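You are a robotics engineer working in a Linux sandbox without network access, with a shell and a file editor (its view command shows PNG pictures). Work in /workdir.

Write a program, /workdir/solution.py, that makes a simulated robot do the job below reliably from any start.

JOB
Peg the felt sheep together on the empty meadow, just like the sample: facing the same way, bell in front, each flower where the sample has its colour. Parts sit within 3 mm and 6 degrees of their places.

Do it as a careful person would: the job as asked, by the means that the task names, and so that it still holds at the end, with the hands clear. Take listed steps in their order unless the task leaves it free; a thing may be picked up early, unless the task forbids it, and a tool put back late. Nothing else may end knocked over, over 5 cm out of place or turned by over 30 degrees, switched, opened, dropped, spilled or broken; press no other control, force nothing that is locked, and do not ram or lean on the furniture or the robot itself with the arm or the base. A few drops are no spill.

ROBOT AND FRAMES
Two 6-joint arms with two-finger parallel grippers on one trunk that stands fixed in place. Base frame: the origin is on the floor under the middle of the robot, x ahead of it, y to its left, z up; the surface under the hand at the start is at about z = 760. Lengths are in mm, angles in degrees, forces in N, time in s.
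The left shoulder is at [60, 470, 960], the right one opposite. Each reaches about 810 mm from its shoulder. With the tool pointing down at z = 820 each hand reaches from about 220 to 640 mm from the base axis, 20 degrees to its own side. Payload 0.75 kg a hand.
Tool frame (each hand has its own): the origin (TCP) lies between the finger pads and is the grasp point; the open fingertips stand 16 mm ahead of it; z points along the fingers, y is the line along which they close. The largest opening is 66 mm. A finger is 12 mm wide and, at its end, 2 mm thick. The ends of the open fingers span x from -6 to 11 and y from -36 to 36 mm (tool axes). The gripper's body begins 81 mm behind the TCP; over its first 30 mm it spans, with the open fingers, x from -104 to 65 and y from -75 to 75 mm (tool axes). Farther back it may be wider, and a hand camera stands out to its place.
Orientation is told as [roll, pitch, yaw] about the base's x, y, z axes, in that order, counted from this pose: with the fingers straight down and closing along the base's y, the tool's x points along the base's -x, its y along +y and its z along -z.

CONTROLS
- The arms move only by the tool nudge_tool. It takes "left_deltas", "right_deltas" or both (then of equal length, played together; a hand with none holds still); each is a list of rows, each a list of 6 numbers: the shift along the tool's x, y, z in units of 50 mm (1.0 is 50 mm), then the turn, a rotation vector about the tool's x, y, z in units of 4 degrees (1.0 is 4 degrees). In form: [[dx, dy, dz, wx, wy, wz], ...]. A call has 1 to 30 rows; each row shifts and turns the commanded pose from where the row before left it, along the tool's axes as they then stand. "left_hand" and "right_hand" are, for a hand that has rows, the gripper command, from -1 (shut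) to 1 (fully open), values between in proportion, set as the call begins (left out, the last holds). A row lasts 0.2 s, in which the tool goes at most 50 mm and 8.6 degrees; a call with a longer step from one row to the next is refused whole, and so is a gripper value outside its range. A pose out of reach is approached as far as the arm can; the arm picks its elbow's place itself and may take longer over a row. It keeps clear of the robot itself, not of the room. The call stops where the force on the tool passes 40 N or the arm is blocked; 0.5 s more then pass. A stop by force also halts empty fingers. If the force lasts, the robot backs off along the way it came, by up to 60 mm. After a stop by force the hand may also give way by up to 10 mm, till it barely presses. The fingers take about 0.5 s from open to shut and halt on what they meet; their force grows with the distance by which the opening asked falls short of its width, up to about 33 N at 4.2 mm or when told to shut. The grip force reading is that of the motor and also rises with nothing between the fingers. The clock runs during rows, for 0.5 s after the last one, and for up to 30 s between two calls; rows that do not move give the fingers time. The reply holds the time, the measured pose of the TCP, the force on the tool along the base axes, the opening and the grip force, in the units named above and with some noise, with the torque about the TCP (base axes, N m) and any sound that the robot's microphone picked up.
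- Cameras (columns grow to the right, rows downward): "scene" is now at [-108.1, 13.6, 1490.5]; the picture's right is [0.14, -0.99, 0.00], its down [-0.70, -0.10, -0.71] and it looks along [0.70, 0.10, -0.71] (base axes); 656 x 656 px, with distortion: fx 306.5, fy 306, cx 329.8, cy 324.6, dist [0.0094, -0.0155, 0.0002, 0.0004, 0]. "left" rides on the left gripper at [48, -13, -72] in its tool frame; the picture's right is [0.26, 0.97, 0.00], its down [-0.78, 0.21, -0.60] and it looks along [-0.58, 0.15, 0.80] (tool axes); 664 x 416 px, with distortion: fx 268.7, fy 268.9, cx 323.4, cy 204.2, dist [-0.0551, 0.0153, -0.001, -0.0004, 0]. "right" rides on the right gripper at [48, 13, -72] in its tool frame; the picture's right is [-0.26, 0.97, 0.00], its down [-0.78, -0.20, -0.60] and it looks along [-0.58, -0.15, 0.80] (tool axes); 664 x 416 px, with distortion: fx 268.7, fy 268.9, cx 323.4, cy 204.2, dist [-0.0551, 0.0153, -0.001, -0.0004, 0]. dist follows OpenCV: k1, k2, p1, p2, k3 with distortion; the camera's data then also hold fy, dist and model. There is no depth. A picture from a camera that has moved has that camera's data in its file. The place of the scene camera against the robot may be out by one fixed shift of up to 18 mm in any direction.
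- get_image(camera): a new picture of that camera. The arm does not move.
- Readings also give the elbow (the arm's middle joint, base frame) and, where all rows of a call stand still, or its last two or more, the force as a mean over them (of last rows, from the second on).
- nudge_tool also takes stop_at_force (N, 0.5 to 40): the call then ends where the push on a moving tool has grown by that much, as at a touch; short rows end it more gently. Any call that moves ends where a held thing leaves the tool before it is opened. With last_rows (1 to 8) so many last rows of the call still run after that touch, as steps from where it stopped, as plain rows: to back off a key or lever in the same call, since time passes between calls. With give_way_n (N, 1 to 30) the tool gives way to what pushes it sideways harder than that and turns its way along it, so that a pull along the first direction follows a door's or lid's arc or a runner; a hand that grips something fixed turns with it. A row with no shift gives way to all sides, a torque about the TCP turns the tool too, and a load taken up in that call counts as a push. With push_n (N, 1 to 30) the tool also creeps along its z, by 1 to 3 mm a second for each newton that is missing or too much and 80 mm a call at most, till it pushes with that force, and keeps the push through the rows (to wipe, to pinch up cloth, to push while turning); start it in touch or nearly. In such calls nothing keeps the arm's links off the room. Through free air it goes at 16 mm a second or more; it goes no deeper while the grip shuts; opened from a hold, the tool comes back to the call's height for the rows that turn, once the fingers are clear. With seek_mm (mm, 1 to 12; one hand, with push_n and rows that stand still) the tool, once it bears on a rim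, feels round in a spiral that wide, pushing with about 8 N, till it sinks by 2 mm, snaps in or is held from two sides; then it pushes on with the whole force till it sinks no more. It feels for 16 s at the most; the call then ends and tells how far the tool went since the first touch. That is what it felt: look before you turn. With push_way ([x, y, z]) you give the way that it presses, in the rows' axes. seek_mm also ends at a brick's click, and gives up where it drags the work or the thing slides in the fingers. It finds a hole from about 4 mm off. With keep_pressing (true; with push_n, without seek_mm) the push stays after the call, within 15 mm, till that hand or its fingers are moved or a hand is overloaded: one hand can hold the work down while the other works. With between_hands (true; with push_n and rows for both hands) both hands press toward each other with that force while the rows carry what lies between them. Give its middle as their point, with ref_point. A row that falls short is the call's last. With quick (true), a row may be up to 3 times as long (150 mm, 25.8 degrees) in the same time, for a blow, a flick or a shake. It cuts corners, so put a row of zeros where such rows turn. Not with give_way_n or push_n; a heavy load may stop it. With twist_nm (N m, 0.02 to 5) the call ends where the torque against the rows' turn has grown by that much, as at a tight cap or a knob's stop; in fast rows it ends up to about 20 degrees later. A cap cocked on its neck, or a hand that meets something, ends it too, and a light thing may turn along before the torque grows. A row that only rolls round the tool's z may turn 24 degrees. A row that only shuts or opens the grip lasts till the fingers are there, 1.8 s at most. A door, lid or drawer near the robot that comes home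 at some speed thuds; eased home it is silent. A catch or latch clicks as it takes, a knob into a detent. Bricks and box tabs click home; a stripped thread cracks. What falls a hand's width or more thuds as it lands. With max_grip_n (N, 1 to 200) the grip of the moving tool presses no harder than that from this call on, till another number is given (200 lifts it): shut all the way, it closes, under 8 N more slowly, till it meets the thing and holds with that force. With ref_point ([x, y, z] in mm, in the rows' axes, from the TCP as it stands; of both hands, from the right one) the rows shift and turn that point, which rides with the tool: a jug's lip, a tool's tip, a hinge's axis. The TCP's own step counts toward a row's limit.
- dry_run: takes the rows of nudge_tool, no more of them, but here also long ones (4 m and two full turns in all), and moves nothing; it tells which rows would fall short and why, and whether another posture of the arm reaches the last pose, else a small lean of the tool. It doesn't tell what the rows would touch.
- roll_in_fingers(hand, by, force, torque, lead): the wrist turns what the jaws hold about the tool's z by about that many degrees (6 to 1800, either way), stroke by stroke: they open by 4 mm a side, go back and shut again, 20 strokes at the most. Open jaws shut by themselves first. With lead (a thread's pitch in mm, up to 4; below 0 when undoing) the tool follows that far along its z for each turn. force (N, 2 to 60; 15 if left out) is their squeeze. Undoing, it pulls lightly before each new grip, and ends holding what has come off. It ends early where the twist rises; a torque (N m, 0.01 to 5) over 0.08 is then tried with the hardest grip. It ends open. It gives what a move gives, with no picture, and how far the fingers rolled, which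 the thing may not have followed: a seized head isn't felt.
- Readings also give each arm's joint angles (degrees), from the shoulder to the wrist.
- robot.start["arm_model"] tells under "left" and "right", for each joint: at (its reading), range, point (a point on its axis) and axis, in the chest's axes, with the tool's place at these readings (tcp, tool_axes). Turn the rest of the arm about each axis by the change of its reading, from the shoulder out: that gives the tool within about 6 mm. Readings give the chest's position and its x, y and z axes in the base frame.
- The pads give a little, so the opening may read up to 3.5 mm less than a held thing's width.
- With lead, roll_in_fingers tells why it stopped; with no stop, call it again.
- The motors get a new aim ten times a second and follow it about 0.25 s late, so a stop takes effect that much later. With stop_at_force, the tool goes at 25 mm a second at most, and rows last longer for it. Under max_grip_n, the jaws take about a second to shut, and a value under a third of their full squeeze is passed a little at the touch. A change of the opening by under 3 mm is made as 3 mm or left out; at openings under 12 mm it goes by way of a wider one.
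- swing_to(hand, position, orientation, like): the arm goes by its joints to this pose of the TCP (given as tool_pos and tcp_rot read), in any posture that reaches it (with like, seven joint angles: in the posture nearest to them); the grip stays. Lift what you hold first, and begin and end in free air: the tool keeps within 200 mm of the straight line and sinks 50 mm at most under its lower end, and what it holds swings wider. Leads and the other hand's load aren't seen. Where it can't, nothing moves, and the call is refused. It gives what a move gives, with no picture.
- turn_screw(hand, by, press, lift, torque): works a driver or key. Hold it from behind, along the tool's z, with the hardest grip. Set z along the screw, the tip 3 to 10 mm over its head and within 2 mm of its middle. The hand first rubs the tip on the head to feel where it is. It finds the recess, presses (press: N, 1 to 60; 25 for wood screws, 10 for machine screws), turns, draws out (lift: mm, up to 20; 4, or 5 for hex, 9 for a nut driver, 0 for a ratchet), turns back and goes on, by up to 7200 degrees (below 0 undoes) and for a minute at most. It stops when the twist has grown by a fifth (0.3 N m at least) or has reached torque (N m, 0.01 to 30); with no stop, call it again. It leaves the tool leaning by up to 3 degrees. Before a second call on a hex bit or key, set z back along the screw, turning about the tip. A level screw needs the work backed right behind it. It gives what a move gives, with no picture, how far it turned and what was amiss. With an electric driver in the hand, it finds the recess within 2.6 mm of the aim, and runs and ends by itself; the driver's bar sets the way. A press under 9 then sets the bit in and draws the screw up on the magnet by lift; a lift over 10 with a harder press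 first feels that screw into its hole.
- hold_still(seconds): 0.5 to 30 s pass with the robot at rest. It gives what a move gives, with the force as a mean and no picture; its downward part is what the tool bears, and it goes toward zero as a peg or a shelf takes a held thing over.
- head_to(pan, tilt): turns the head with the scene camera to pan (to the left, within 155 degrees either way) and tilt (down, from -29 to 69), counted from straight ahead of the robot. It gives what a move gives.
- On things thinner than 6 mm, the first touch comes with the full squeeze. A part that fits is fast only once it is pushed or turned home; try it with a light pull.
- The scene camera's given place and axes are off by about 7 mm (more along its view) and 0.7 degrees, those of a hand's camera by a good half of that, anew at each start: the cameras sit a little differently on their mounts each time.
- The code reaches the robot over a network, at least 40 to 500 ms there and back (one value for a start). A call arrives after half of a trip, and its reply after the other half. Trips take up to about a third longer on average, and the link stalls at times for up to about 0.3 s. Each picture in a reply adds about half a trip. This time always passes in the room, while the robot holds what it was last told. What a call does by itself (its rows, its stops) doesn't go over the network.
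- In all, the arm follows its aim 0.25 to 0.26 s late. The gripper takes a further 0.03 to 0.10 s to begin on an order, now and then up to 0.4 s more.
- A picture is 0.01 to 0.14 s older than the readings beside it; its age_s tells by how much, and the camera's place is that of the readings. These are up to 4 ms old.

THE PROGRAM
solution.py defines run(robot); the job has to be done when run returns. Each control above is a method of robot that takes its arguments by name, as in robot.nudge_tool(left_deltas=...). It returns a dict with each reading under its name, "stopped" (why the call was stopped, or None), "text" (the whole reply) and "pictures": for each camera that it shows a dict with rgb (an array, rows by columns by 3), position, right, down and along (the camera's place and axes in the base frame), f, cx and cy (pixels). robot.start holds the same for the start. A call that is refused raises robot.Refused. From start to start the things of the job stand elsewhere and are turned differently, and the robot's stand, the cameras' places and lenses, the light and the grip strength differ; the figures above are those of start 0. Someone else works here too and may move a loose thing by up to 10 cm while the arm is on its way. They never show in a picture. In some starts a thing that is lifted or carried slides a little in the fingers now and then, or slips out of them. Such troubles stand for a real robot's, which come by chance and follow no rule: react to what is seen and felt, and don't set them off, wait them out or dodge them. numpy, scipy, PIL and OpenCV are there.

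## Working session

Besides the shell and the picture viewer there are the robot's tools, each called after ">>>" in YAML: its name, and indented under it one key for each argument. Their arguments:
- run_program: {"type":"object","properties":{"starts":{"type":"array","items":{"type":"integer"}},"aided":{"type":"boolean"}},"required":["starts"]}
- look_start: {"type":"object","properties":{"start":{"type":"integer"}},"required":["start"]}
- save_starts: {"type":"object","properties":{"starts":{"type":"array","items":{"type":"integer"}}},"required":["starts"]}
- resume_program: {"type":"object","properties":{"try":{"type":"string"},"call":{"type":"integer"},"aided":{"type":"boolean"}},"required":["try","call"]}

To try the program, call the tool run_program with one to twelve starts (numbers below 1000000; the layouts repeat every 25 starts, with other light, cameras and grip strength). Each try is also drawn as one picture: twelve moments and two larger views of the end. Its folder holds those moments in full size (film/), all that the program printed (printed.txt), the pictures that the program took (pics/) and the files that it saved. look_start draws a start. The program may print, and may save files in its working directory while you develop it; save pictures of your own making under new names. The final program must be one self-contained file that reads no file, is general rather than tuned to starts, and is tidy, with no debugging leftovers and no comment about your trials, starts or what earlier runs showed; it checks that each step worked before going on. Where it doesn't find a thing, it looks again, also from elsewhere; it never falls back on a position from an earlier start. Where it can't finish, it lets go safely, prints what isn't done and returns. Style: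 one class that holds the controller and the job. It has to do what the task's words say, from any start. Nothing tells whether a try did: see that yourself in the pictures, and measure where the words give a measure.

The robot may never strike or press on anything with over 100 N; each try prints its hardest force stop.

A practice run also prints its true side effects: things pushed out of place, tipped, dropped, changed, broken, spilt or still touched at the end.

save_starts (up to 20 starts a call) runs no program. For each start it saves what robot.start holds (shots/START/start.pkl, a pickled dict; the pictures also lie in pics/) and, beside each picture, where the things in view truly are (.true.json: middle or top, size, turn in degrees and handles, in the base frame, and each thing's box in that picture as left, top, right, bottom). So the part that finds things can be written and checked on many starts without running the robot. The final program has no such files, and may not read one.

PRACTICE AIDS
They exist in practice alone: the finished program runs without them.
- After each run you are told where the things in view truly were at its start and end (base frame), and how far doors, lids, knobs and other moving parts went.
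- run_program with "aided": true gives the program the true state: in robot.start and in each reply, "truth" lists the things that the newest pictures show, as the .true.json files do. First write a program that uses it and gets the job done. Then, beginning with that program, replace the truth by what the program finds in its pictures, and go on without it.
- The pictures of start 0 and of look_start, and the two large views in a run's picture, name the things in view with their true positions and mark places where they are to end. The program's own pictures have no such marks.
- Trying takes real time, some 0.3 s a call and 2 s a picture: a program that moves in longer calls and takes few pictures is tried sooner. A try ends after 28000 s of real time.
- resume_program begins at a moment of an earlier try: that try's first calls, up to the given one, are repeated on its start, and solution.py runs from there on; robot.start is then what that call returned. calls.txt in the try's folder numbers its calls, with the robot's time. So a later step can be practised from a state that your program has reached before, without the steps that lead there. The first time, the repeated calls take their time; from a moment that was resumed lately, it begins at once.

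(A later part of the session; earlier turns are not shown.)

```bash
cd /workdir; cat src/b_shapes.py; cat src/c_vision.py
```

```text
# ---------------------------------------------------------------- shapes
# A shape is a list of convex pieces. A piece with a facing is a mark or a hole's mouth on another.

def piece(points, stuff, facing=None, on=0, trust=1.0, like=None):
    points = np.array(points, float)
    centre = (points.min(0) + points.max(0)) / 2
    solid = facing is None
    return Record(points=points, stuff=stuff, like=like or stuff, on=on, trust=trust, solid=solid, cloud=None,
                  facing=None if solid else np.array(facing, float), centre=centre,
                  radius=norm(points - centre).max(),
                  planes=np.unique(ConvexHull(points).equations.round(4), axis=0) if solid else None)


def ring(a, b=None, z=0.0, x=0.0, y=0.0, count=20):
    angle = np.linspace(0, 2 * np.pi, count, endpoint=False)
    grow = 2 / (1 + np.cos(np.pi / count))
    return np.c_[x + grow * a * np.cos(angle), y + grow * (b or a) * np.sin(angle), np.full(count, z)]


def turned(*profile, x=0.0, y=0.0):
    """Points of a round body from (height, radius) pairs."""
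    return np.concatenate([ring(radius, z=z, x=x, y=y) for z, radius in profile])


def squared(*profile, x=0.0, y=0.0):
    """Points of a four-sided body from (height, half length, half width) triples."""
    return np.array([(x + i * a, y + j * b, z) for z, a, b in profile for i in (-1, 1) for j in (-1, 1)])


def ovoid(radii, centre=(0, 0, 0), power=2.0, count=140):
    k = np.arange(count) + 0.5
    z = 1 - 2 * k / count
    ways = np.c_[np.sqrt(1 - z * z) * np.cos(2.39996 * k), np.sqrt(1 - z * z) * np.sin(2.39996 * k), z]
    ways /= np.sum(np.abs(ways) ** power, 1)[:, None] ** (1 / power)
    return ways * (1 + 1.7 / count) * radii + centre


def place(shape, pose, doubt=(3, 3, 3, 3, 3, 3), floor=-np.inf):
    """A shape at a pose that may be out by the doubt, in its own axes; what lies below the floor is hidden."""
    return Record(shape=shape, pose=pose, doubt=np.array(doubt, float), pivot=shape[0].centre, floor=floor)


def cloud(thing):
    """Points spread over a thing's surface, in the base frame."""
    solids = [piece for piece in thing.shape if piece.solid]
    for piece in solids:
        if piece.cloud is None:
            gap = np.clip(piece.radius / 12, 3, 9)
            patches = []
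            for corners in piece.points[ConvexHull(piece.points).simplices]:
                steps = int(norm(corners - np.roll(corners, 1, 0)).max() / gap * 1.5) + 1
                i, j = np.triu_indices(steps + 1)
                patches.append(np.c_[i, j - i, steps - j] @ corners / steps)
            points = np.concatenate(patches)
            piece.cloud = points[np.unique(np.round(points / gap), axis=0, return_index=True)[1]]
    return carry(thing.pose, np.concatenate([piece.cloud for piece in solids]))


def clearance(shape, pose, points, enough=40.0):
    """Least distance between a shape at this pose and the points; below zero where they overlap."""
    local = carry(inv(pose), points)
    least = enough
    for piece in shape:
        if piece.solid:
            near = local[np.sum((local - piece.centre) ** 2, 1) < (piece.radius + max(least, 0)) ** 2]
            if len(near):
                least = min(least, (near @ piece.planes[:, :3].T + piece.planes[:, 3]).max(1).min())
    return least


def lowest(shape, poses):
    return carry(poses, np.concatenate([piece.points for piece in shape]))[..., 2].min(-1)


@functools.lru_cache(None)
def gripper(opening):
    """The gripper about the point between its fingers; the first four pieces are the fingers."""
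    tip = [(x, y, FINGERTIP) for x in (-5, 5) for y in (0, 1.7)]
    middle = [(-16.3, 3, -16), (13.8, 3, -16), (-14, 15.5, -16), (11.4, 15.3, -16)]
    root = [(x, y, z) for x, z in ((-33, -52), (-27, -82), (33, -45), (27, -82)) for y in (5, 29)]
    fingers = [piece((np.array(points) + [0, opening / 2, 0]) * [1, side, 1], stuff, like="finger")
               for side in (1, -1) for points, stuff in ((tip + middle, "finger"), (middle + root, None))]
    return fingers + GRIPPER_BODY


FINGERTIP = 16.0
GRIPPER_BODY = [piece(points, None, like="finger") for points in (
    squared((-81, 33, 76), (-112, 40, 76), x=-3),
    squared((-112, 30, 28), (-220, 34, 34), x=-3),
    squared((-62, 14, 24), (-98, 20, 24), x=48),
    squared((-106, 12, 24), (-125, 38, 24), (-162, 38, 24), x=-70) + np.repeat([[-25, 0, 0], [0, 0, 0]], [4, 8], 0))]
UP, DOWN = (0, 0, 1), (0, 0, -1)
LEG_HOLES = [(8 + i * 19, 14 + j * 11) for i in (-1, 1) for j in (-1, 1)]
FLOWER_HOLES = [(-54, -12), (-24, -35), (14, -38), (48, -25)]
MEADOW_TOP = 20.0
MEADOW = [
    piece(np.r_[ring(68.6, 51, z=MEADOW_TOP, count=40), ring(70.1, 52.5, z=17.9, count=40)], "grass", trust=0.2),
    piece(np.r_[ring(75, 57, count=30), ring(75, 57, z=16, count=30)], None, like="bark")
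] + [piece(ring(radius, z=MEADOW_TOP, x=x, y=y), "not grass", UP)
     for holes, radius in ((LEG_HOLES, 6.0), (FLOWER_HOLES, 3.45)) for x, y in holes]

# ---------------------------------------------------------------- pictures

def given_camera(picture):
    pose = shift(*picture["position"])
    pose[:3, :3] = Rotation.from_matrix(np.c_[picture["right"], picture["down"], picture["along"]]).as_matrix()
    return pose


def make_view(picture, pose):
    """A picture with its camera's pose, colour-balanced on the table's wood."""
    rgb = cv2.GaussianBlur(picture["rgb"].astype(np.float32), (0, 0), 0.6)
    sample = rgb[::4, ::4].reshape(-1, 3)
    red, green, blue = sample.T + 1
    wood = (red > 70) & (red > 1.05 * green) & (red < 1.45 * green) & (green > 1.05 * blue) & (green < 1.5 * blue)
    if wood.sum() > 200:
        bright = sample[wood][green[wood] >= np.percentile(green[wood], 40)]
        rgb *= WOOD_COLOUR / np.median(bright, 0)
    lens = np.array([[picture["f"], 0, picture["cx"]], [0, picture.get("fy", picture["f"]), picture["cy"]], [0, 0, 1]])
    return Record(rgb=rgb, pose=pose, lens=lens, dist=np.array(picture.get("dist", np.zeros(5)), float),
                  size=np.array(rgb.shape[1::-1]), maps={})


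def to_pixels(view, local):
    """Pixels of points given in the camera's axes; far outside for what the lens cannot see."""
    x, y = np.moveaxis(local[..., :2] / np.maximum(local[..., 2:], 1.0), -1, 0)
    k1, k2, p1, p2, k3 = view.dist
    r2 = np.minimum(x * x + y * y, 2.5)
    gain = 1 + r2 * (k1 + r2 * (k2 + r2 * k3))
    bent = np.stack([x * gain + 2 * p1 * x * y + p2 * (r2 + 2 * x * x),
                     y * gain + 2 * p2 * x * y + p1 * (r2 + 2 * y * y)], -1)
    return bent * view.lens[[0, 1], [0, 1]] + view.lens[:2, 2]


def project(view, points):
    return to_pixels(view, carry(inv(view.pose), points))


def rays(view, pixels):
    flat = cv2.undistortPointsIter(np.asarray(pixels, float).reshape(-1, 1, 2), view.lens, view.dist,
                                   None, None, (3, 20, 1e-6)).reshape(-1, 2)
    ways = np.c_[flat, np.ones(len(flat))] @ view.pose[:3, :3].T
    return ways / norm(ways)[:, None]


def on_level(view, pixels, height):
    """Where the rays through these pixels meet a level plane."""
    ways, eye = rays(view, pixels), view.pose[:3, 3]
    return eye + ways * ((height - eye[2]) / np.minimum(ways[:, 2], -1e-3))[:, None]


def in_picture(view, pixels, margin=0.0):
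    return np.all((pixels >= margin) & (pixels <= view.size - 1 - margin), -1)


def sample(image, pixels):
    pixels = pixels.astype(np.float32)
    return cv2.remap(image, pixels[..., 0], pixels[..., 1], cv2.INTER_LINEAR, borderMode=cv2.BORDER_REPLICATE)


def ramp(value, zero, one):
    return np.clip((value - zero) / (one - zero), 0, 1)


def likeness(view, stuff):
    """How much each pixel looks like this stuff, from 0 to 1."""
    if stuff not in view.maps:
        if stuff.startswith("not "):
            view.maps[stuff] = 1 - likeness(view, stuff[4:])
        else:
            red, green, blue = cv2.split(view.rgb)
            total = red + green + blue + 20
            view.maps[stuff] = LOOKS[stuff](
                Record(light=(total - 20) / 3, warm=(red - blue) / total, rosy=(red - green) / total,
                       lime=(green - blue) / total)).astype(np.float32)
    return view.maps[stuff]


def dark(light, zero, one):
    return ramp(np.log(light + 5), np.log(zero + 5), np.log(one + 5))


def darker_than_around(light, size):
    around = cv2.morphologyEx(light, cv2.MORPH_CLOSE, np.ones((size, size), np.uint8))
    return (light + 4) / (around + 4)


WOOD_COLOUR = np.array([200.0, 160.0, 130.0], np.float32)
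LOOKS = {
    "finger": lambda c: dark(c.light, 150, 45),
    "black": lambda c: dark(c.light, 170, 35) * ramp(np.hypot(c.rosy - 0.04, c.lime - 0.03), 0.16, 0.05),
    "wool": lambda c: ramp(c.light, 50, 130) * ramp(np.abs(c.warm - 0.02), 0.15, 0.04) * ramp(np.abs(c.rosy - 0.02), 0.11, 0.05),
    "white": lambda c: dark(c.light, 50, 150) * ramp(np.hypot(c.rosy - 0.03, c.lime - 0.03), 0.13, 0.04),
    "grass": lambda c: ramp(c.rosy, 0.0, -0.1) * ramp(c.lime, 0.05, 0.12) * ramp(c.light, 30, 60),
    "red": lambda c: ramp(c.rosy, 0.16, 0.3) * ramp(np.abs(c.lime), 0.13, 0.08),
    "gold": lambda c: ramp(c.lime, 0.1, 0.19) * ramp(c.rosy, -0.02, 0.03),
    "peg": lambda c: ramp(c.lime, 0.05, 0.105) * ramp(c.rosy, 0.02, 0.06) * ramp(c.light, 20, 40),
    "skin": lambda c: ramp(c.rosy - 1.5 * c.lime, 0.02, 0.09) * ramp(c.light, 60, 110) * ramp(c.rosy, 0.26, 0.2) * ramp(c.warm, 0.0, 0.04),
    "pit": lambda c: ramp(darker_than_around(c.light, 25), 0.85, 0.35),
    "stem": lambda c: dark(c.light, 130, 35) * ramp(c.rosy, 0.03, -0.04) * ramp(c.lime, 0.0, 0.06),
    "yellow": lambda c: ramp(c.lime, 0.14, 0.26) * ramp(c.rosy, 0.19, 0.13) * ramp(c.rosy, -0.06, -0.02),
    "orange": lambda c: ramp(c.lime, 0.09, 0.14) * ramp(c.rosy, 0.16, 0.23),
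    "pink": lambda c: ramp(c.lime, 0.01, -0.05) * ramp(c.rosy, 0.1, 0.17),
    "blue": lambda c: ramp(c.warm, -0.04, -0.17) * ramp(c.light, 30, 55),
}


# ---------------------------------------------------------------- fitting shapes to pictures

def hit_depths(eye, ways, pose, piece):
    """How far each ray goes before it enters a convex piece; infinite where it misses."""
    eye, ways = carry(inv(pose), eye), ways @ pose[:3, :3]
    depths = np.full(len(ways), np.inf)
    ahead = ways @ (piece.centre - eye)
    near = np.flatnonzero(np.sum((piece.centre - eye) ** 2) - ahead ** 2 < piece.radius ** 2)
    if len(near):
        slope = ways[near] @ piece.planes[:, :3].T
        cross = -(piece.planes[:, :3] @ eye + piece.planes[:, 3]) / np.where(np.abs(slope) < 1e-9, 1e-9, slope)
        enter = np.where(slope < 0, cross, 0.0).max(1)
        leave = np.where(slope >= 0, cross, np.inf).min(1)
        depths[near] = np.where(enter < leave, enter, np.inf)
    return depths


def outline(view, thing, scene, spacing=2.5):
    """Points on the outlines of a thing's pieces which nothing in the scene hides."""
    eye = view.pose[:3, 3]
    found = []
    for index, piece in enumerate(thing.shape):
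        points = carry(thing.pose, piece.points)
        local = carry(inv(view.pose), points)
        if piece.stuff is None or local[:, 2].min() < 15:
            continue
        if piece.facing is not None and angle_between(thing.pose[:3, :3] @ piece.facing, eye - points[0]) > 76:
            continue
        pixels = to_pixels(view, local)
        ring = cv2.convexHull(pixels.astype(np.float32), returnPoints=False)[:, 0]
        side = np.roll(pixels[ring], -1, 0) - pixels[ring]
        ends = np.cumsum(norm(side))
        count = int(np.clip(ends[-1] / spacing, 10, 120))
        at = (np.arange(count) + 0.5) * ends[-1] / count
        k = np.searchsorted(ends, at)
        share = ((ends[k] - at) / norm(side)[k])[:, None]
        normals = side[k, ::-1] * [1, -1] / norm(side)[k, None]
        width = np.ptp(pixels[ring] @ normals.T, axis=0)
        found.append(np.c_[points[ring[k]] * share + points[np.roll(ring, -1)[k]] * (1 - share),
                           normals, width, np.full(count, index)])
    found = np.concatenate(found + [np.zeros((0, 7))])
    pixels = project(view, found[:, :3])
    keep = in_picture(view, pixels, 4) & (found[:, 2] > thing.floor)
    found, pixels = found[keep], pixels[keep]
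    points, normals, owner = found[:, :3], found[:, 3:5], found[:, 6].astype(int)
    stuff = np.array([piece.stuff or "" for piece in thing.shape])[owner]
    keep = np.ones(len(points), bool)
    if len(points):
        ways = rays(view, np.r_[pixels - normals, pixels + 2 * normals])
        depth = np.tile(norm(points - eye), 2)
        behind, beyond = np.full(len(points), np.inf), np.full(len(points), "", object)
        for other in scene:
            for index, piece in enumerate(other.shape):
                if piece.solid:
                    hits = hit_depths(eye, ways, other.pose, piece)
                    if other is thing:
                        hits[np.tile(owner == index, 2)] = np.inf
                        hits[np.tile([p.facing is not None and p.on == index for p in thing.shape], 1)[
                            np.tile(owner, 2)]] = np.inf
                    keep &= ~np.any((hits < depth - 1.5).reshape(2, -1), 0)
                    closer = hits[len(points):] < behind
                    behind[closer], beyond[closer] = hits[len(points):][closer], piece.like
        keep &= beyond != stuff
    return Record(points=points[keep], pixels=pixels[keep], normals=normals[keep], width=found[keep, 5],
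                  owner=owner[keep], stuff=stuff[keep])


def find_edges(view, line, search):
    """For each outline point: how far out the picture's edge lies, and how clear it is."""
    steps = np.arange(-search - 4, search + 4.01, 0.5)
    spots = line.pixels[:, None] + steps[None, :, None] * line.normals[:, None]
    alike = np.zeros(spots.shape[:2])
    for stuff in set(line.stuff):
        alike[line.stuff == stuff] = sample(likeness(view, stuff), spots[line.stuff == stuff])
    sums = np.c_[np.zeros(len(alike)), np.cumsum(alike, 1)]
    at = np.arange(8, len(steps) - 8)
    clear = (sums[:, at] - sums[:, at - 5] - sums[:, at + 6] + sums[:, at + 1]) / 5
    best = np.argmax(clear * (1 - 0.4 * (steps[at] / search) ** 2), 1)
    rows = np.arange(len(best))
    colours = sample(view.rgb, spots)[rows[:, None], at[best, None] + np.arange(-5, 6)]
    inner, outer = colours[:, :2].mean(1), colours[:, -2:].mean(1)
    inside = np.einsum("nkc,nc->nk", colours - outer[:, None], inner - outer) / (
        np.sum((inner - outer) ** 2, 1)[:, None] + 1)
    offset = steps[at[best]] + 0.5 * np.clip(inside, -0.1, 1.1).sum(1) - 2.75
    return offset, ramp(clear[rows, best], 0.08, 0.3) * ramp(norm(inner - outer), 8, 25)


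def motion_rows(view, line, frame):
    """How far the outline points move outward in the picture per mm and degree of this frame."""
    local = carry(inv(view.pose), line.points)
    pull = np.c_[line.normals, -np.sum(line.normals * local[:, :2], 1) / local[:, 2]]
    pull = pull * (view.lens[0, 0] / local[:, 2:]) @ view.pose[:3, :3].T @ frame[:3, :3]
    return np.c_[pull, np.radians(np.cross(carry(inv(frame), line.points), pull))]


def fit(views, things, others=(), searches=(8, 4, 2.5, 2), view_doubt=None):
    """Move the things, each within its doubt, till their outlines lie on the pictures' edges.

    With view_doubt the views after the first may move too. Each thing is left with its
    match (the share of its outline that was found), its count of outline points and its spread."""
    movers = list(things) + (list(views[1:]) if view_doubt is not None else [])
    doubts = np.concatenate([thing.doubt for thing in things] + [view_doubt] * (len(movers) - len(things)))
    begin = [mover.pose for mover in movers]
    pivots = [pose @ shift(*thing.pivot) for pose, thing in zip(begin, things)]
    pivots += [shift(*pivots[0][:3, 3])] * (len(movers) - len(things))
    state = np.zeros(len(doubts))
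    for search in searches:
        rows, offsets, weights, owners, pieces = [np.zeros((0, len(state)))], [[]], [[]], [[]], [[]]
        for v, view in enumerate(views):
            scene = list(things) + list(others) + list(getattr(view, "fingers", ()))
            for t, thing in enumerate(things):
                line = outline(view, thing, scene)
                if len(line.points):
                    offset, weight = find_edges(view, line, search)
                    block = np.zeros((len(offset), len(state)))
                    block[:, 6 * t:6 * t + 6] = motion_rows(view, line, pivots[t] @ twist(state[6 * t:6 * t + 6]))
                    if v and view_doubt is not None:
                        k = len(things) + v - 1
                        block[:, 6 * k:6 * k + 6] = -motion_rows(view, line, pivots[k])
                    trust = np.array([piece.trust for piece in thing.shape])[line.owner]
                    rows.append(block)
                    offsets.append(offset)
                    weights.append(np.c_[weight, trust].T)
                    owners.append(np.full(len(offset), t))
                    pieces.append(line.owner)
        rows, offsets, owners, pieces = map(np.concatenate, (rows, offsets, owners, pieces))
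        clear, trust = np.concatenate([np.zeros((2, 0))] + weights[1:], 1)
        step = np.zeros(len(state))
        for slack in np.geomspace(search, max(search / 4, 0.7), 5):
            weight = clear * trust / (1 + ((offsets - rows @ step) / slack) ** 2 * np.minimum(trust, 1)) ** 2
            normal = rows.T @ (rows * weight[:, None]) + np.diag(doubts ** -2.0)
            step = np.linalg.solve(normal, rows.T @ (weight * offsets) - state / doubts ** 2)
        state += step
        for k, mover in enumerate(movers):
            mover.pose = pivots[k] @ twist(state[6 * k:6 * k + 6]) @ inv(pivots[k]) @ begin[k]
    found = np.minimum(2 * clear, 1) * (np.abs(offsets - rows @ step) * np.sqrt(np.minimum(trust, 1)) < 1.3)
    spread = np.linalg.inv(normal)
    for t, thing in enumerate(things):
        mine = owners == t
        thing.count = int(mine.sum())
        thing.match = float(found[mine].sum() / max(thing.count, 1))
        thing.found = np.bincount(pieces[mine].astype(int), found[mine], len(thing.shape))
        thing.seen = np.bincount(pieces[mine].astype(int), minlength=len(thing.shape))
        thing.spread = spread[6 * t:6 * t + 6, 6 * t:6 * t + 6]
        thing.moved = state[6 * t:6 * t + 6]


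def slide(view, thing, scene, reach):
    """The shift in the picture, up to reach pixels, that best puts a thing's outline on its edges, and its score."""
    line = outline(view, thing, scene)
    if len(line.points) < 8:
        return np.zeros(2), 0.0
    steps = np.arange(-reach, reach + 0.1, 1.0 if reach < 12 else 1.5)
    shifts = np.stack(np.meshgrid(steps, steps), -1).reshape(-1, 2)
    weight = np.sqrt([thing.shape[index].trust for index in line.owner])
    across = line.normals * np.clip(line.width / 3, 0.8, 1.8)[:, None]
    score = np.zeros(len(shifts))
    for stuff in set(line.stuff):
        mine = line.stuff == stuff
        inner, outer = (sample(likeness(view, stuff), (line.pixels + way * across)[mine] + shifts[:, None])
                        for way in (-1, 1))
        score += (inner - outer) @ weight[mine] / (weight.sum() + 10)
    best = np.argmax(score * (1 - 0.25 * (norm(shifts) / reach) ** 2))
    return shifts[best], score[best]


def search(view, thing, poses, reach, scene=()):
    """Try a thing at these poses, each slid level by up to reach mm; the tried poses, best first."""
    tried = []
    for pose in poses:
        trial = place(thing.shape, pose, floor=thing.floor)
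        middle = carry(pose, thing.pivot)
        pixels = reach * view.lens[0, 0] / norm(middle - view.pose[:3, 3])
        step, score = slide(view, trial, [trial, *scene, *view.fingers], np.clip(pixels, 2, 40))
        moved = on_level(view, project(view, [middle]) + step, middle[2])[0] - middle
        tried.append(Record(pose=shift(*moved) @ pose, score=score))
    return sorted(tried, key=lambda trial: -trial.score)
```

```bash
cd /workdir; cat src/e_motion.py; cat dev/lib.py dev/logger.py dev/mk.sh dev/dry.py
```

```text
# ---------------------------------------------------------------- the robot and its job

GRIP_FRAME = shift(3.1, 0.0, -0.7)
CAMERA_MOUNT = {"left": twist([45.4, -13, -71.5, -31.15, -23.97, 72.42]),
                "right": twist([45.4, 13, -71.5, -25.68, -33.37, 100.78])}
JOINT_SAG = np.array([0.0, -0.75, 0.3, 0.0, 0.0, 0.0])
JOINT_FRICTION = np.array([0.33, 0.75, 0.4, 0.3, 0.3, 0.3])
TRAVEL_HEIGHT = 990.0


class SheepBuilder:
    """The controller of the two arms and the job that they do."""

    def __init__(self, robot):
        self.robot = robot
        self.arms = {hand: arm_geometry(robot.start, hand) for hand in HANDS}
        self.things = []
        self.note(robot.start)
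        for hand, arm in self.arms.items():
            arm.offsets, arm.mount, arm.holds = np.zeros(6), CAMERA_MOUNT[hand], None
            arm.aim = read_pose(robot.start, hand)
            arm.lag = np.array([JOINT_SAG - JOINT_FRICTION, JOINT_SAG + JOINT_FRICTION])

    # ------------------------------------------------------------ moving

    def note(self, reply):
        for hand, arm in self.arms.items():
            arm.joints = inverse(arm, read_pose(reply, hand))
            arm.opening = reply[hand + "_gripper_width"]
            arm.force = np.array(reply[hand + "_force"])

    def tool_at(self, hand, joints=None):
        """Where the point between the fingers truly is at these readings."""
        arm = self.arms[hand]
        return forward(arm, (arm.joints if joints is None else joints) + arm.offsets)[2] @ GRIP_FRAME

    def joints_for(self, hand, poses):
        arm = self.arms[hand]
        return inverse(arm, poses @ inv(GRIP_FRAME)) - arm.offsets

    def strain(self, hand, poses):
        """Grows as the arm nears a limit or a singular posture; infinite where it cannot go."""
        joints = self.joints_for(hand, poses)
        low, high = self.arms[hand].range.T
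        room = np.minimum(joints - np.maximum(low + 6, [-99, -99, 24, -125, 12, -999]),
                          np.minimum(high - 6, [99, 99, 150, 125, 999, 999]) - joints)
        with np.errstate(invalid="ignore"):
            return np.where(np.all(room > 0, -1), np.sum(ramp(room, 20, 0) ** 2, -1), np.inf)

    def follow(self, hand, path, pace=30.0, opening=None, learn=True, **options):
        """Drive the joints along a path, each aimed beyond its goal by what its friction holds back."""
        arm = self.arms[hand]
        path = np.vstack([arm.joints, path])
        lag, aims = inverse(arm, arm.aim) - arm.joints, []
        for before, after in zip(path, path[1:]):
            lag = np.where(after - before > 0.01, arm.lag[1], np.where(after - before < -0.01, arm.lag[0], lag))
            aims.append(forward(arm, after + lag)[2])
        rows, aim = [], arm.aim
        for goal in aims:
            step = difference(goal, aim)
            count = int(max(norm(step[:3]) / pace, norm(step[3:]) / 7.5)) + 1
            for pose in [blend(aim, goal, (k + 1) / count) for k in range(count)]:
                rows.append((untwist(inv(aim) @ pose) / [50, 50, 50, 4, 4, 4]).tolist())
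                aim = pose
        if opening is not None:
            options[hand + "_hand"] = float(np.clip(2 * opening / FULL_OPEN - 1, -1, 1))
        for first in range(0, len(rows), 30):
            reply = self.robot.nudge_tool(**{hand + "_deltas": rows[first:first + 30]}, **options)
            self.note(reply)
            if reply["stopped"]:
                arm.aim = read_pose(reply, hand)
                return False
        arm.aim = aim
        if learn:
            last = path[-1] - path[-2]
            slid = (np.abs(last) > 0.02) & (np.sign(last) * (arm.joints - path[max(len(path) - 4, 0)]) > 0.1)
            for way in (0, 1):
                mine = slid & ((last > 0) == way)
                arm.lag[way, mine] += 0.5 * (path[-1] - arm.joints)[mine]
        return True

    def straight(self, hand, pose, pace=6.0, **options):
        """Move the tool along a straight line, at so many mm a row."""
        start = self.tool_at(hand)
        step = difference(pose, start)
        count = int(max(norm(step[:3]), 3 * norm(step[3:])) / pace) + 1
        path = self.joints_for(hand, np.array([blend(start, pose, (k + 1) / count) for k in range(count)]))
        return np.isfinite(path).all() and self.follow(hand, path, **options)

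    def route(self, hand, goal):
        """Joint path that rises by the shoulder, crosses above the work and comes down on the goal."""
        arm = self.arms[hand]
        level = np.linspace(arm.joints, goal, int(np.max(np.abs(goal - arm.joints) / [3, 3, 3, 6, 6, 7])) + 2)
        reach = self.tool_at(hand, level)[:, :3, 3] - arm.shoulder
        rise = np.arcsin((TRAVEL_HEIGHT - arm.shoulder[2]) / norm(reach)) - np.arcsin(reach[:, 2] / norm(reach))
        high = level - np.outer(np.degrees(np.maximum(rise, 0)), [0, 1, 0, 0, 0, 0])
        up, down = (np.linspace(level[k], high[k], int((level - high)[k, 1] / 2.5) + 2) for k in (0, -1))
        return np.vstack([up[1:-1], high, down[-2::-1]])

    def travel(self, hand, pose, opening=None):
        return self.follow(hand, self.route(hand, self.joints_for(hand, pose)), 45.0, opening, learn=False)

    def park(self, hand):
        side = 1 if hand == "left" else -1
        return self.travel(hand, shift(330, 350 * side, 1030) @ pointing(-25 * side, 10))

    def grip(self, hand, opening, **options):
        """Open or shut the fingers with the arm at rest."""
        options[hand + "_hand"] = float(np.clip(2 * opening / FULL_OPEN - 1, -1, 1))
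        self.note(self.robot.nudge_tool(**{hand + "_deltas": [[0.0] * 6] * 4}, **options))

    # ------------------------------------------------------------ looking

    def look(self, hand):
        arm = self.arms[hand]
        tool = self.tool_at(hand)
        view = make_view(self.robot.get_image(camera=hand)["pictures"][hand], tool @ arm.mount)
        view.fingers = [place(gripper(round(arm.opening * 2) / 2)[:4], tool)]
        view.hand, view.joints = hand, arm.joints
        return view
import sys,pickle,glob,json,time
import numpy as np,cv2
from PIL import Image
np.set_printoptions(precision=2,suppress=True,linewidth=180)
_src=''.join(open(_f).read() for _f in sorted(glob.glob('/workdir/src/*.py')))
open('/tmp/all_src.py','w').write(_src); exec(compile(_src,'/tmp/all_src.py','exec'))
sys.path.insert(0,'/workdir/dev')
from mont import sheet
def load(run): return pickle.load(open(f'/workdir/runs/{run}/log.pkl','rb'))
def shots(run):
    """(tag, camera, picture, last reading)"""
    out=[];last=None
    for t,r in load(run):
        if t.startswith('pic'):
            (h,p),=r['pictures'].items(); out.append((t[4:],h,p,last))
        elif 'left_tool_pos' in r: last=r
    return out
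def draw(view,things,others=(),zoom=4,size=None,centre=None,label='',search=2.5,flip=True):
    lines=[outline(view,t,list(things)+list(others)+list(getattr(view,'fingers',()))) for t in things]
    allp=np.concatenate([l.pixels for l in lines]+[np.zeros((0,2))])
    if not len(allp): allp=np.array([view.size/2])
    c=(allp.min(0)+allp.max(0))/2 if centre is None else np.array(centre)
    if size is None: size=np.ptp(allp,axis=0)+30
    size=np.broadcast_to(size,2)
    o=c-size/2
    M=np.array([[zoom,0,-o[0]*zoom],[0,zoom,-o[1]*zoom]])
    im=cv2.warpAffine(np.clip(view.rgb,0,255),M,tuple(int(x) for x in size*zoom),flags=cv2.INTER_CUBIC)
    im=(255*(np.clip(im,0,255)/255)**0.75).astype(np.uint8)
    for l in lines:
        if not len(l.pixels): continue
        off,w=find_edges(view,l,search)
        for p,n,d,k in zip(l.pixels,l.normals,off,w):
            a=((p-o)*zoom*8).astype(int);b=((p+n*d-o)*zoom*8).astype(int)
            if k>0.2: cv2.line(im,tuple(a),tuple(b),(255,255,0),1,cv2.LINE_AA,3)
            cv2.circle(im,tuple(a),8,(0,255,255) if k>0.2 else (255,0,0),-1,cv2.LINE_AA,3)
    if flip: im=im[::-1,::-1].copy()
    cv2.putText(im,label,(3,14),0,0.45,(255,255,255),3);cv2.putText(im,label,(3,14),0,0.45,(0,0,160),1)
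    return im
def flat_pts(view,px):
    return cv2.undistortPointsIter(np.asarray(px,float).reshape(-1,1,2),view.lens,view.dist,None,None,(3,20,1e-6)).reshape(-1,2)
def hull_dist(local,pts):
    p=local[:,:2]/local[:,2:]
    r=p[cv2.convexHull((p*1000).astype(np.float32),returnPoints=False)[:,0]]
    s=np.roll(r,-1,0)-r; n=s[:,::-1]*[1,-1]/norm(s)[:,None]
    return (pts@n.T-np.sum(r*n,1)).max(1)
class Light:
    """stand-in for piece() that skips the hull planes"""
    def __enter__(s):
        g=globals(); s.old=g['piece']; g['piece']=lambda points,*a,**k:Record(points=np.array(points,float),centre=0)
    def __exit__(s,*a): globals()['piece']=s.old
def shape_fit(build,par,sig,views,searches=(6,3,2),verbose=True):
    """build(dict)->list over views of (camera pose,[things],[others]); par: dict name->value(s); sig: dict name->sigma"""
    names=list(sig); sizes=[np.size(par[k]) for k in names]
    x0=np.concatenate([np.ravel(par[k]) for k in names]).astype(float); s0=np.concatenate([np.broadcast_to(np.ravel(sig[k]),n) for k,n in zip(names,sizes)]).astype(float)
    def unpack(x):
        d=dict(par);i=0
        for k,n in zip(names,sizes): d[k]=x[i:i+n].reshape(np.shape(par[k])) if np.ndim(par[k]) else x[i]; i+=n
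        return d
    x=x0.copy()
    for search in searches:
        obs=[]
        for vi,(v,(cam,things,others)) in enumerate(zip(views,build(unpack(x)))):
            v.pose=cam
            for ti,t in enumerate(things):
                l=outline(v,t,list(things)+list(others))
                if not len(l.points): continue
                off,w=find_edges(v,l,search); P=flat_pts(v,l.pixels+l.normals*off[:,None])
                for k in set(l.owner):
                    m=(l.owner==k)&(w>0.2)
                    if m.any(): obs.append((vi,ti,k,P[m],np.sqrt(w[m]*t.shape[k].trust)))
        def res(x,split=False):
            with Light(): B=build(unpack(x))
            ic=[inv(b[0]) for b in B]
            r=[hull_dist(carry(ic[vi]@B[vi][1][ti].pose,B[vi][1][ti].shape[k].points),P)*views[vi].lens[0,0]*w for vi,ti,k,P,w in obs]
            return r if split else np.concatenate(r)
        for it in range(4):
            r=res(x); J=np.stack([(res(x+np.eye(len(x))[i]*0.02)-r)/0.02 for i in range(len(x))],1)
            w=1/(1+(r/max(0.7,search/3/(it+1)))**2)
            N=J.T@(J*w[:,None])+np.diag(s0**-2)
            x=x-np.linalg.solve(N,J.T@(w*r)+(x-x0)/s0**2)
        r=res(x)
        if verbose: print('search',search,'n',len(r),'mad',np.median(np.abs(r)).round(3),'out',(np.abs(r)>1.3).mean().round(3))
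    d=unpack(x); B=build(d)
    for v,b in zip(views,B): v.pose=b[0]
    d['_sd']=unpack(np.sqrt(np.diag(np.linalg.inv(N)))); d['_res']=[(o[:3],q) for o,q in zip(obs,res(x,True))]
    return d,B
def show(d,keys):
    for k in keys: print(' ',k,np.round(d[k],2),'+-',np.round(d['_sd'][k],2))
NOMINAL={'left':twist([48.5,-13,-72.2,-31.2,-24,72.4]),'right':twist([48.5,12.8,-72.8,-25.7,-33.4,100.8])}
def start_of(n): return pickle.load(open(f'/workdir/shots/{n}/start.pkl','rb'))
def truth_of(n): return json.load(open(f'/workdir/shots/{n}/pics/000_scene.true.json'))['things']
exec(open('/workdir/dev/logger.py').read())
def builder5():
    b=SheepBuilder(Record(start=start_of(5))); cal5(b); return b
def views_of(run,b=None,tags=None):
    b=b or builder5(); out=[]
    for t,h,p,r in shots(run):
        if h=='scene' or (tags and t not in tags): continue
        b.note(r); b.robot.get_image=lambda camera:{'pictures':{h:p}}
        v=b.look(h); v.tag=t; out.append(v)
    return out
def tile(v,point,mm=70,px=270,label=''):
    c=project(v,np.array([point],float))[0]; s=mm*268/norm(np.array(point)-v.pose[:3,3]); z=px/s
    up=project(v,np.array([point])+[0,0,5.])[0]-c; ang=np.degrees(np.arctan2(up[0],-up[1]))
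    M=cv2.getRotationMatrix2D(tuple(c),ang,z); M[:,2]+=px/2-c
    im=cv2.warpAffine(np.clip(v.rgb,0,255),M,(px,px),flags=cv2.INTER_CUBIC)
    im=(255*(np.clip(im,0,255)/255)**0.7).astype(np.uint8); cv2.putText(im,label,(3,14),0,0.45,(255,255,255),3);cv2.putText(im,label,(3,14),0,0.45,(0,0,160),1)
    return im,M
def over(v,things,point=None,mm=70,px=270,label='',others=(),search=2.5):
    if point is None: point=carry(things[0].pose,np.mean([p.centre for p in things[0].shape[:2]],0))
    im,M=tile(v,point,mm,px,label)
    for t in things:
        l=outline(v,t,list(things)+list(others)+list(getattr(v,'fingers',())))
        if not len(l.pixels): continue
        off,w=find_edges(v,l,search)
        for p,n,d,k in zip(l.pixels,l.normals,off,w):
            a=((M@np.r_[p,1])*8).astype(int);b=((M@np.r_[p+n*d,1])*8).astype(int)
            if k>0.2: cv2.line(im,tuple(a),tuple(b),(255,255,0),1,cv2.LINE_AA,3)
            cv2.circle(im,tuple(a),8,(0,255,255) if k>0.2 else (255,0,0),-1,cv2.LINE_AA,3)
    return im


import pickle
np.set_printoptions(precision=2,suppress=True,linewidth=180)
class Logged:
    def __init__(s,robot): s.r=robot; s.start=robot.start; s.Refused=robot.Refused; s.log=[]; s.tag=''; s.last=robot.start; s.extra=[]; s.truth=robot.start.get('truth')
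    def __getattr__(s,name):
        def call(**kw):
            r=getattr(s.r,name)(**kw)
            if r.get('truth'): s.truth=r['truth']
            if name=='get_image': s.log.append(('pic '+s.tag,r))
            else:
                s.last=r; s.log.append((name,dict(r,args=kw)))
                if r.get('stopped'): print('   STOPPED',len(s.log),r['stopped'])
            return r
        return call
    def save(s): pickle.dump(s.log,open('log.pkl','wb')); pickle.dump(s.extra,open('extra.pkl','wb'))
CAL5={'left':([-0.52,0,0.31,2.16,0.58,0.39],[-10.99,0.04,4.29,0.34,0.32,-0.08],[48.5,-13,-72.2,-31.2,-24,72.4]),
      'right':([-1.81,-0.08,0.4,3.2,2.85,0.94],[-3.38,5.59,-8.75,-0.09,-0.24,0.1],[48.5,12.8,-72.8,-25.7,-33.4,100.8])}
def cal5(b):
    for h,(q,m,n) in CAL5.items(): b.arms[h].offsets=np.array(q); b.arms[h].mount=shift(*m[:3])@twist(n)@twist([0,0,0]+m[3:])
#!/bin/bash
cd /workdir; cat src/*.py dev/logger.py $1 > solution.py; python3 -c "import ast;ast.parse(open('solution.py').read())"
import sys,pickle,json,numpy as np
exec(open('/workdir/solution.py').read())
class Dry:
    Refused=RuntimeError
    def __init__(s,n):
        s.start=pickle.load(open(f'/workdir/shots/{n}/start.pkl','rb')); s.start['truth']=json.load(open(f'/workdir/shots/{n}/pics/000_scene.true.json'))['things']
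        s.r=dict(s.start,stopped=None); s.p={h:read_pose(s.start,h) for h in HANDS}; s.n=0;s.k=0
    def nudge_tool(s,**kw):
        s.n+=1
        for h in HANDS:
            for row in kw.get(h+'_deltas',[]):
                d=np.array(row)*[50,50,50,4,4,4]; assert norm(d[:3])<=50 and norm(d[3:])<=8.6; s.p[h]=s.p[h]@twist(d)
            s.r[h+'_tool_pos']=s.p[h][:3,3]; s.r[h+'_tcp_rot']=Rotation.from_matrix((s.p[h]@turn('y',180))[:3,:3]).as_euler('xyz',degrees=True)
        return dict(s.r)
    def get_image(s,camera): s.k+=1; return {'pictures':{camera:s.start['pictures'][camera]}}
import os; os.chdir('/tmp'); d=Dry(int(sys.argv[1])); run(d); print('calls',d.n,'pics',d.k)
```

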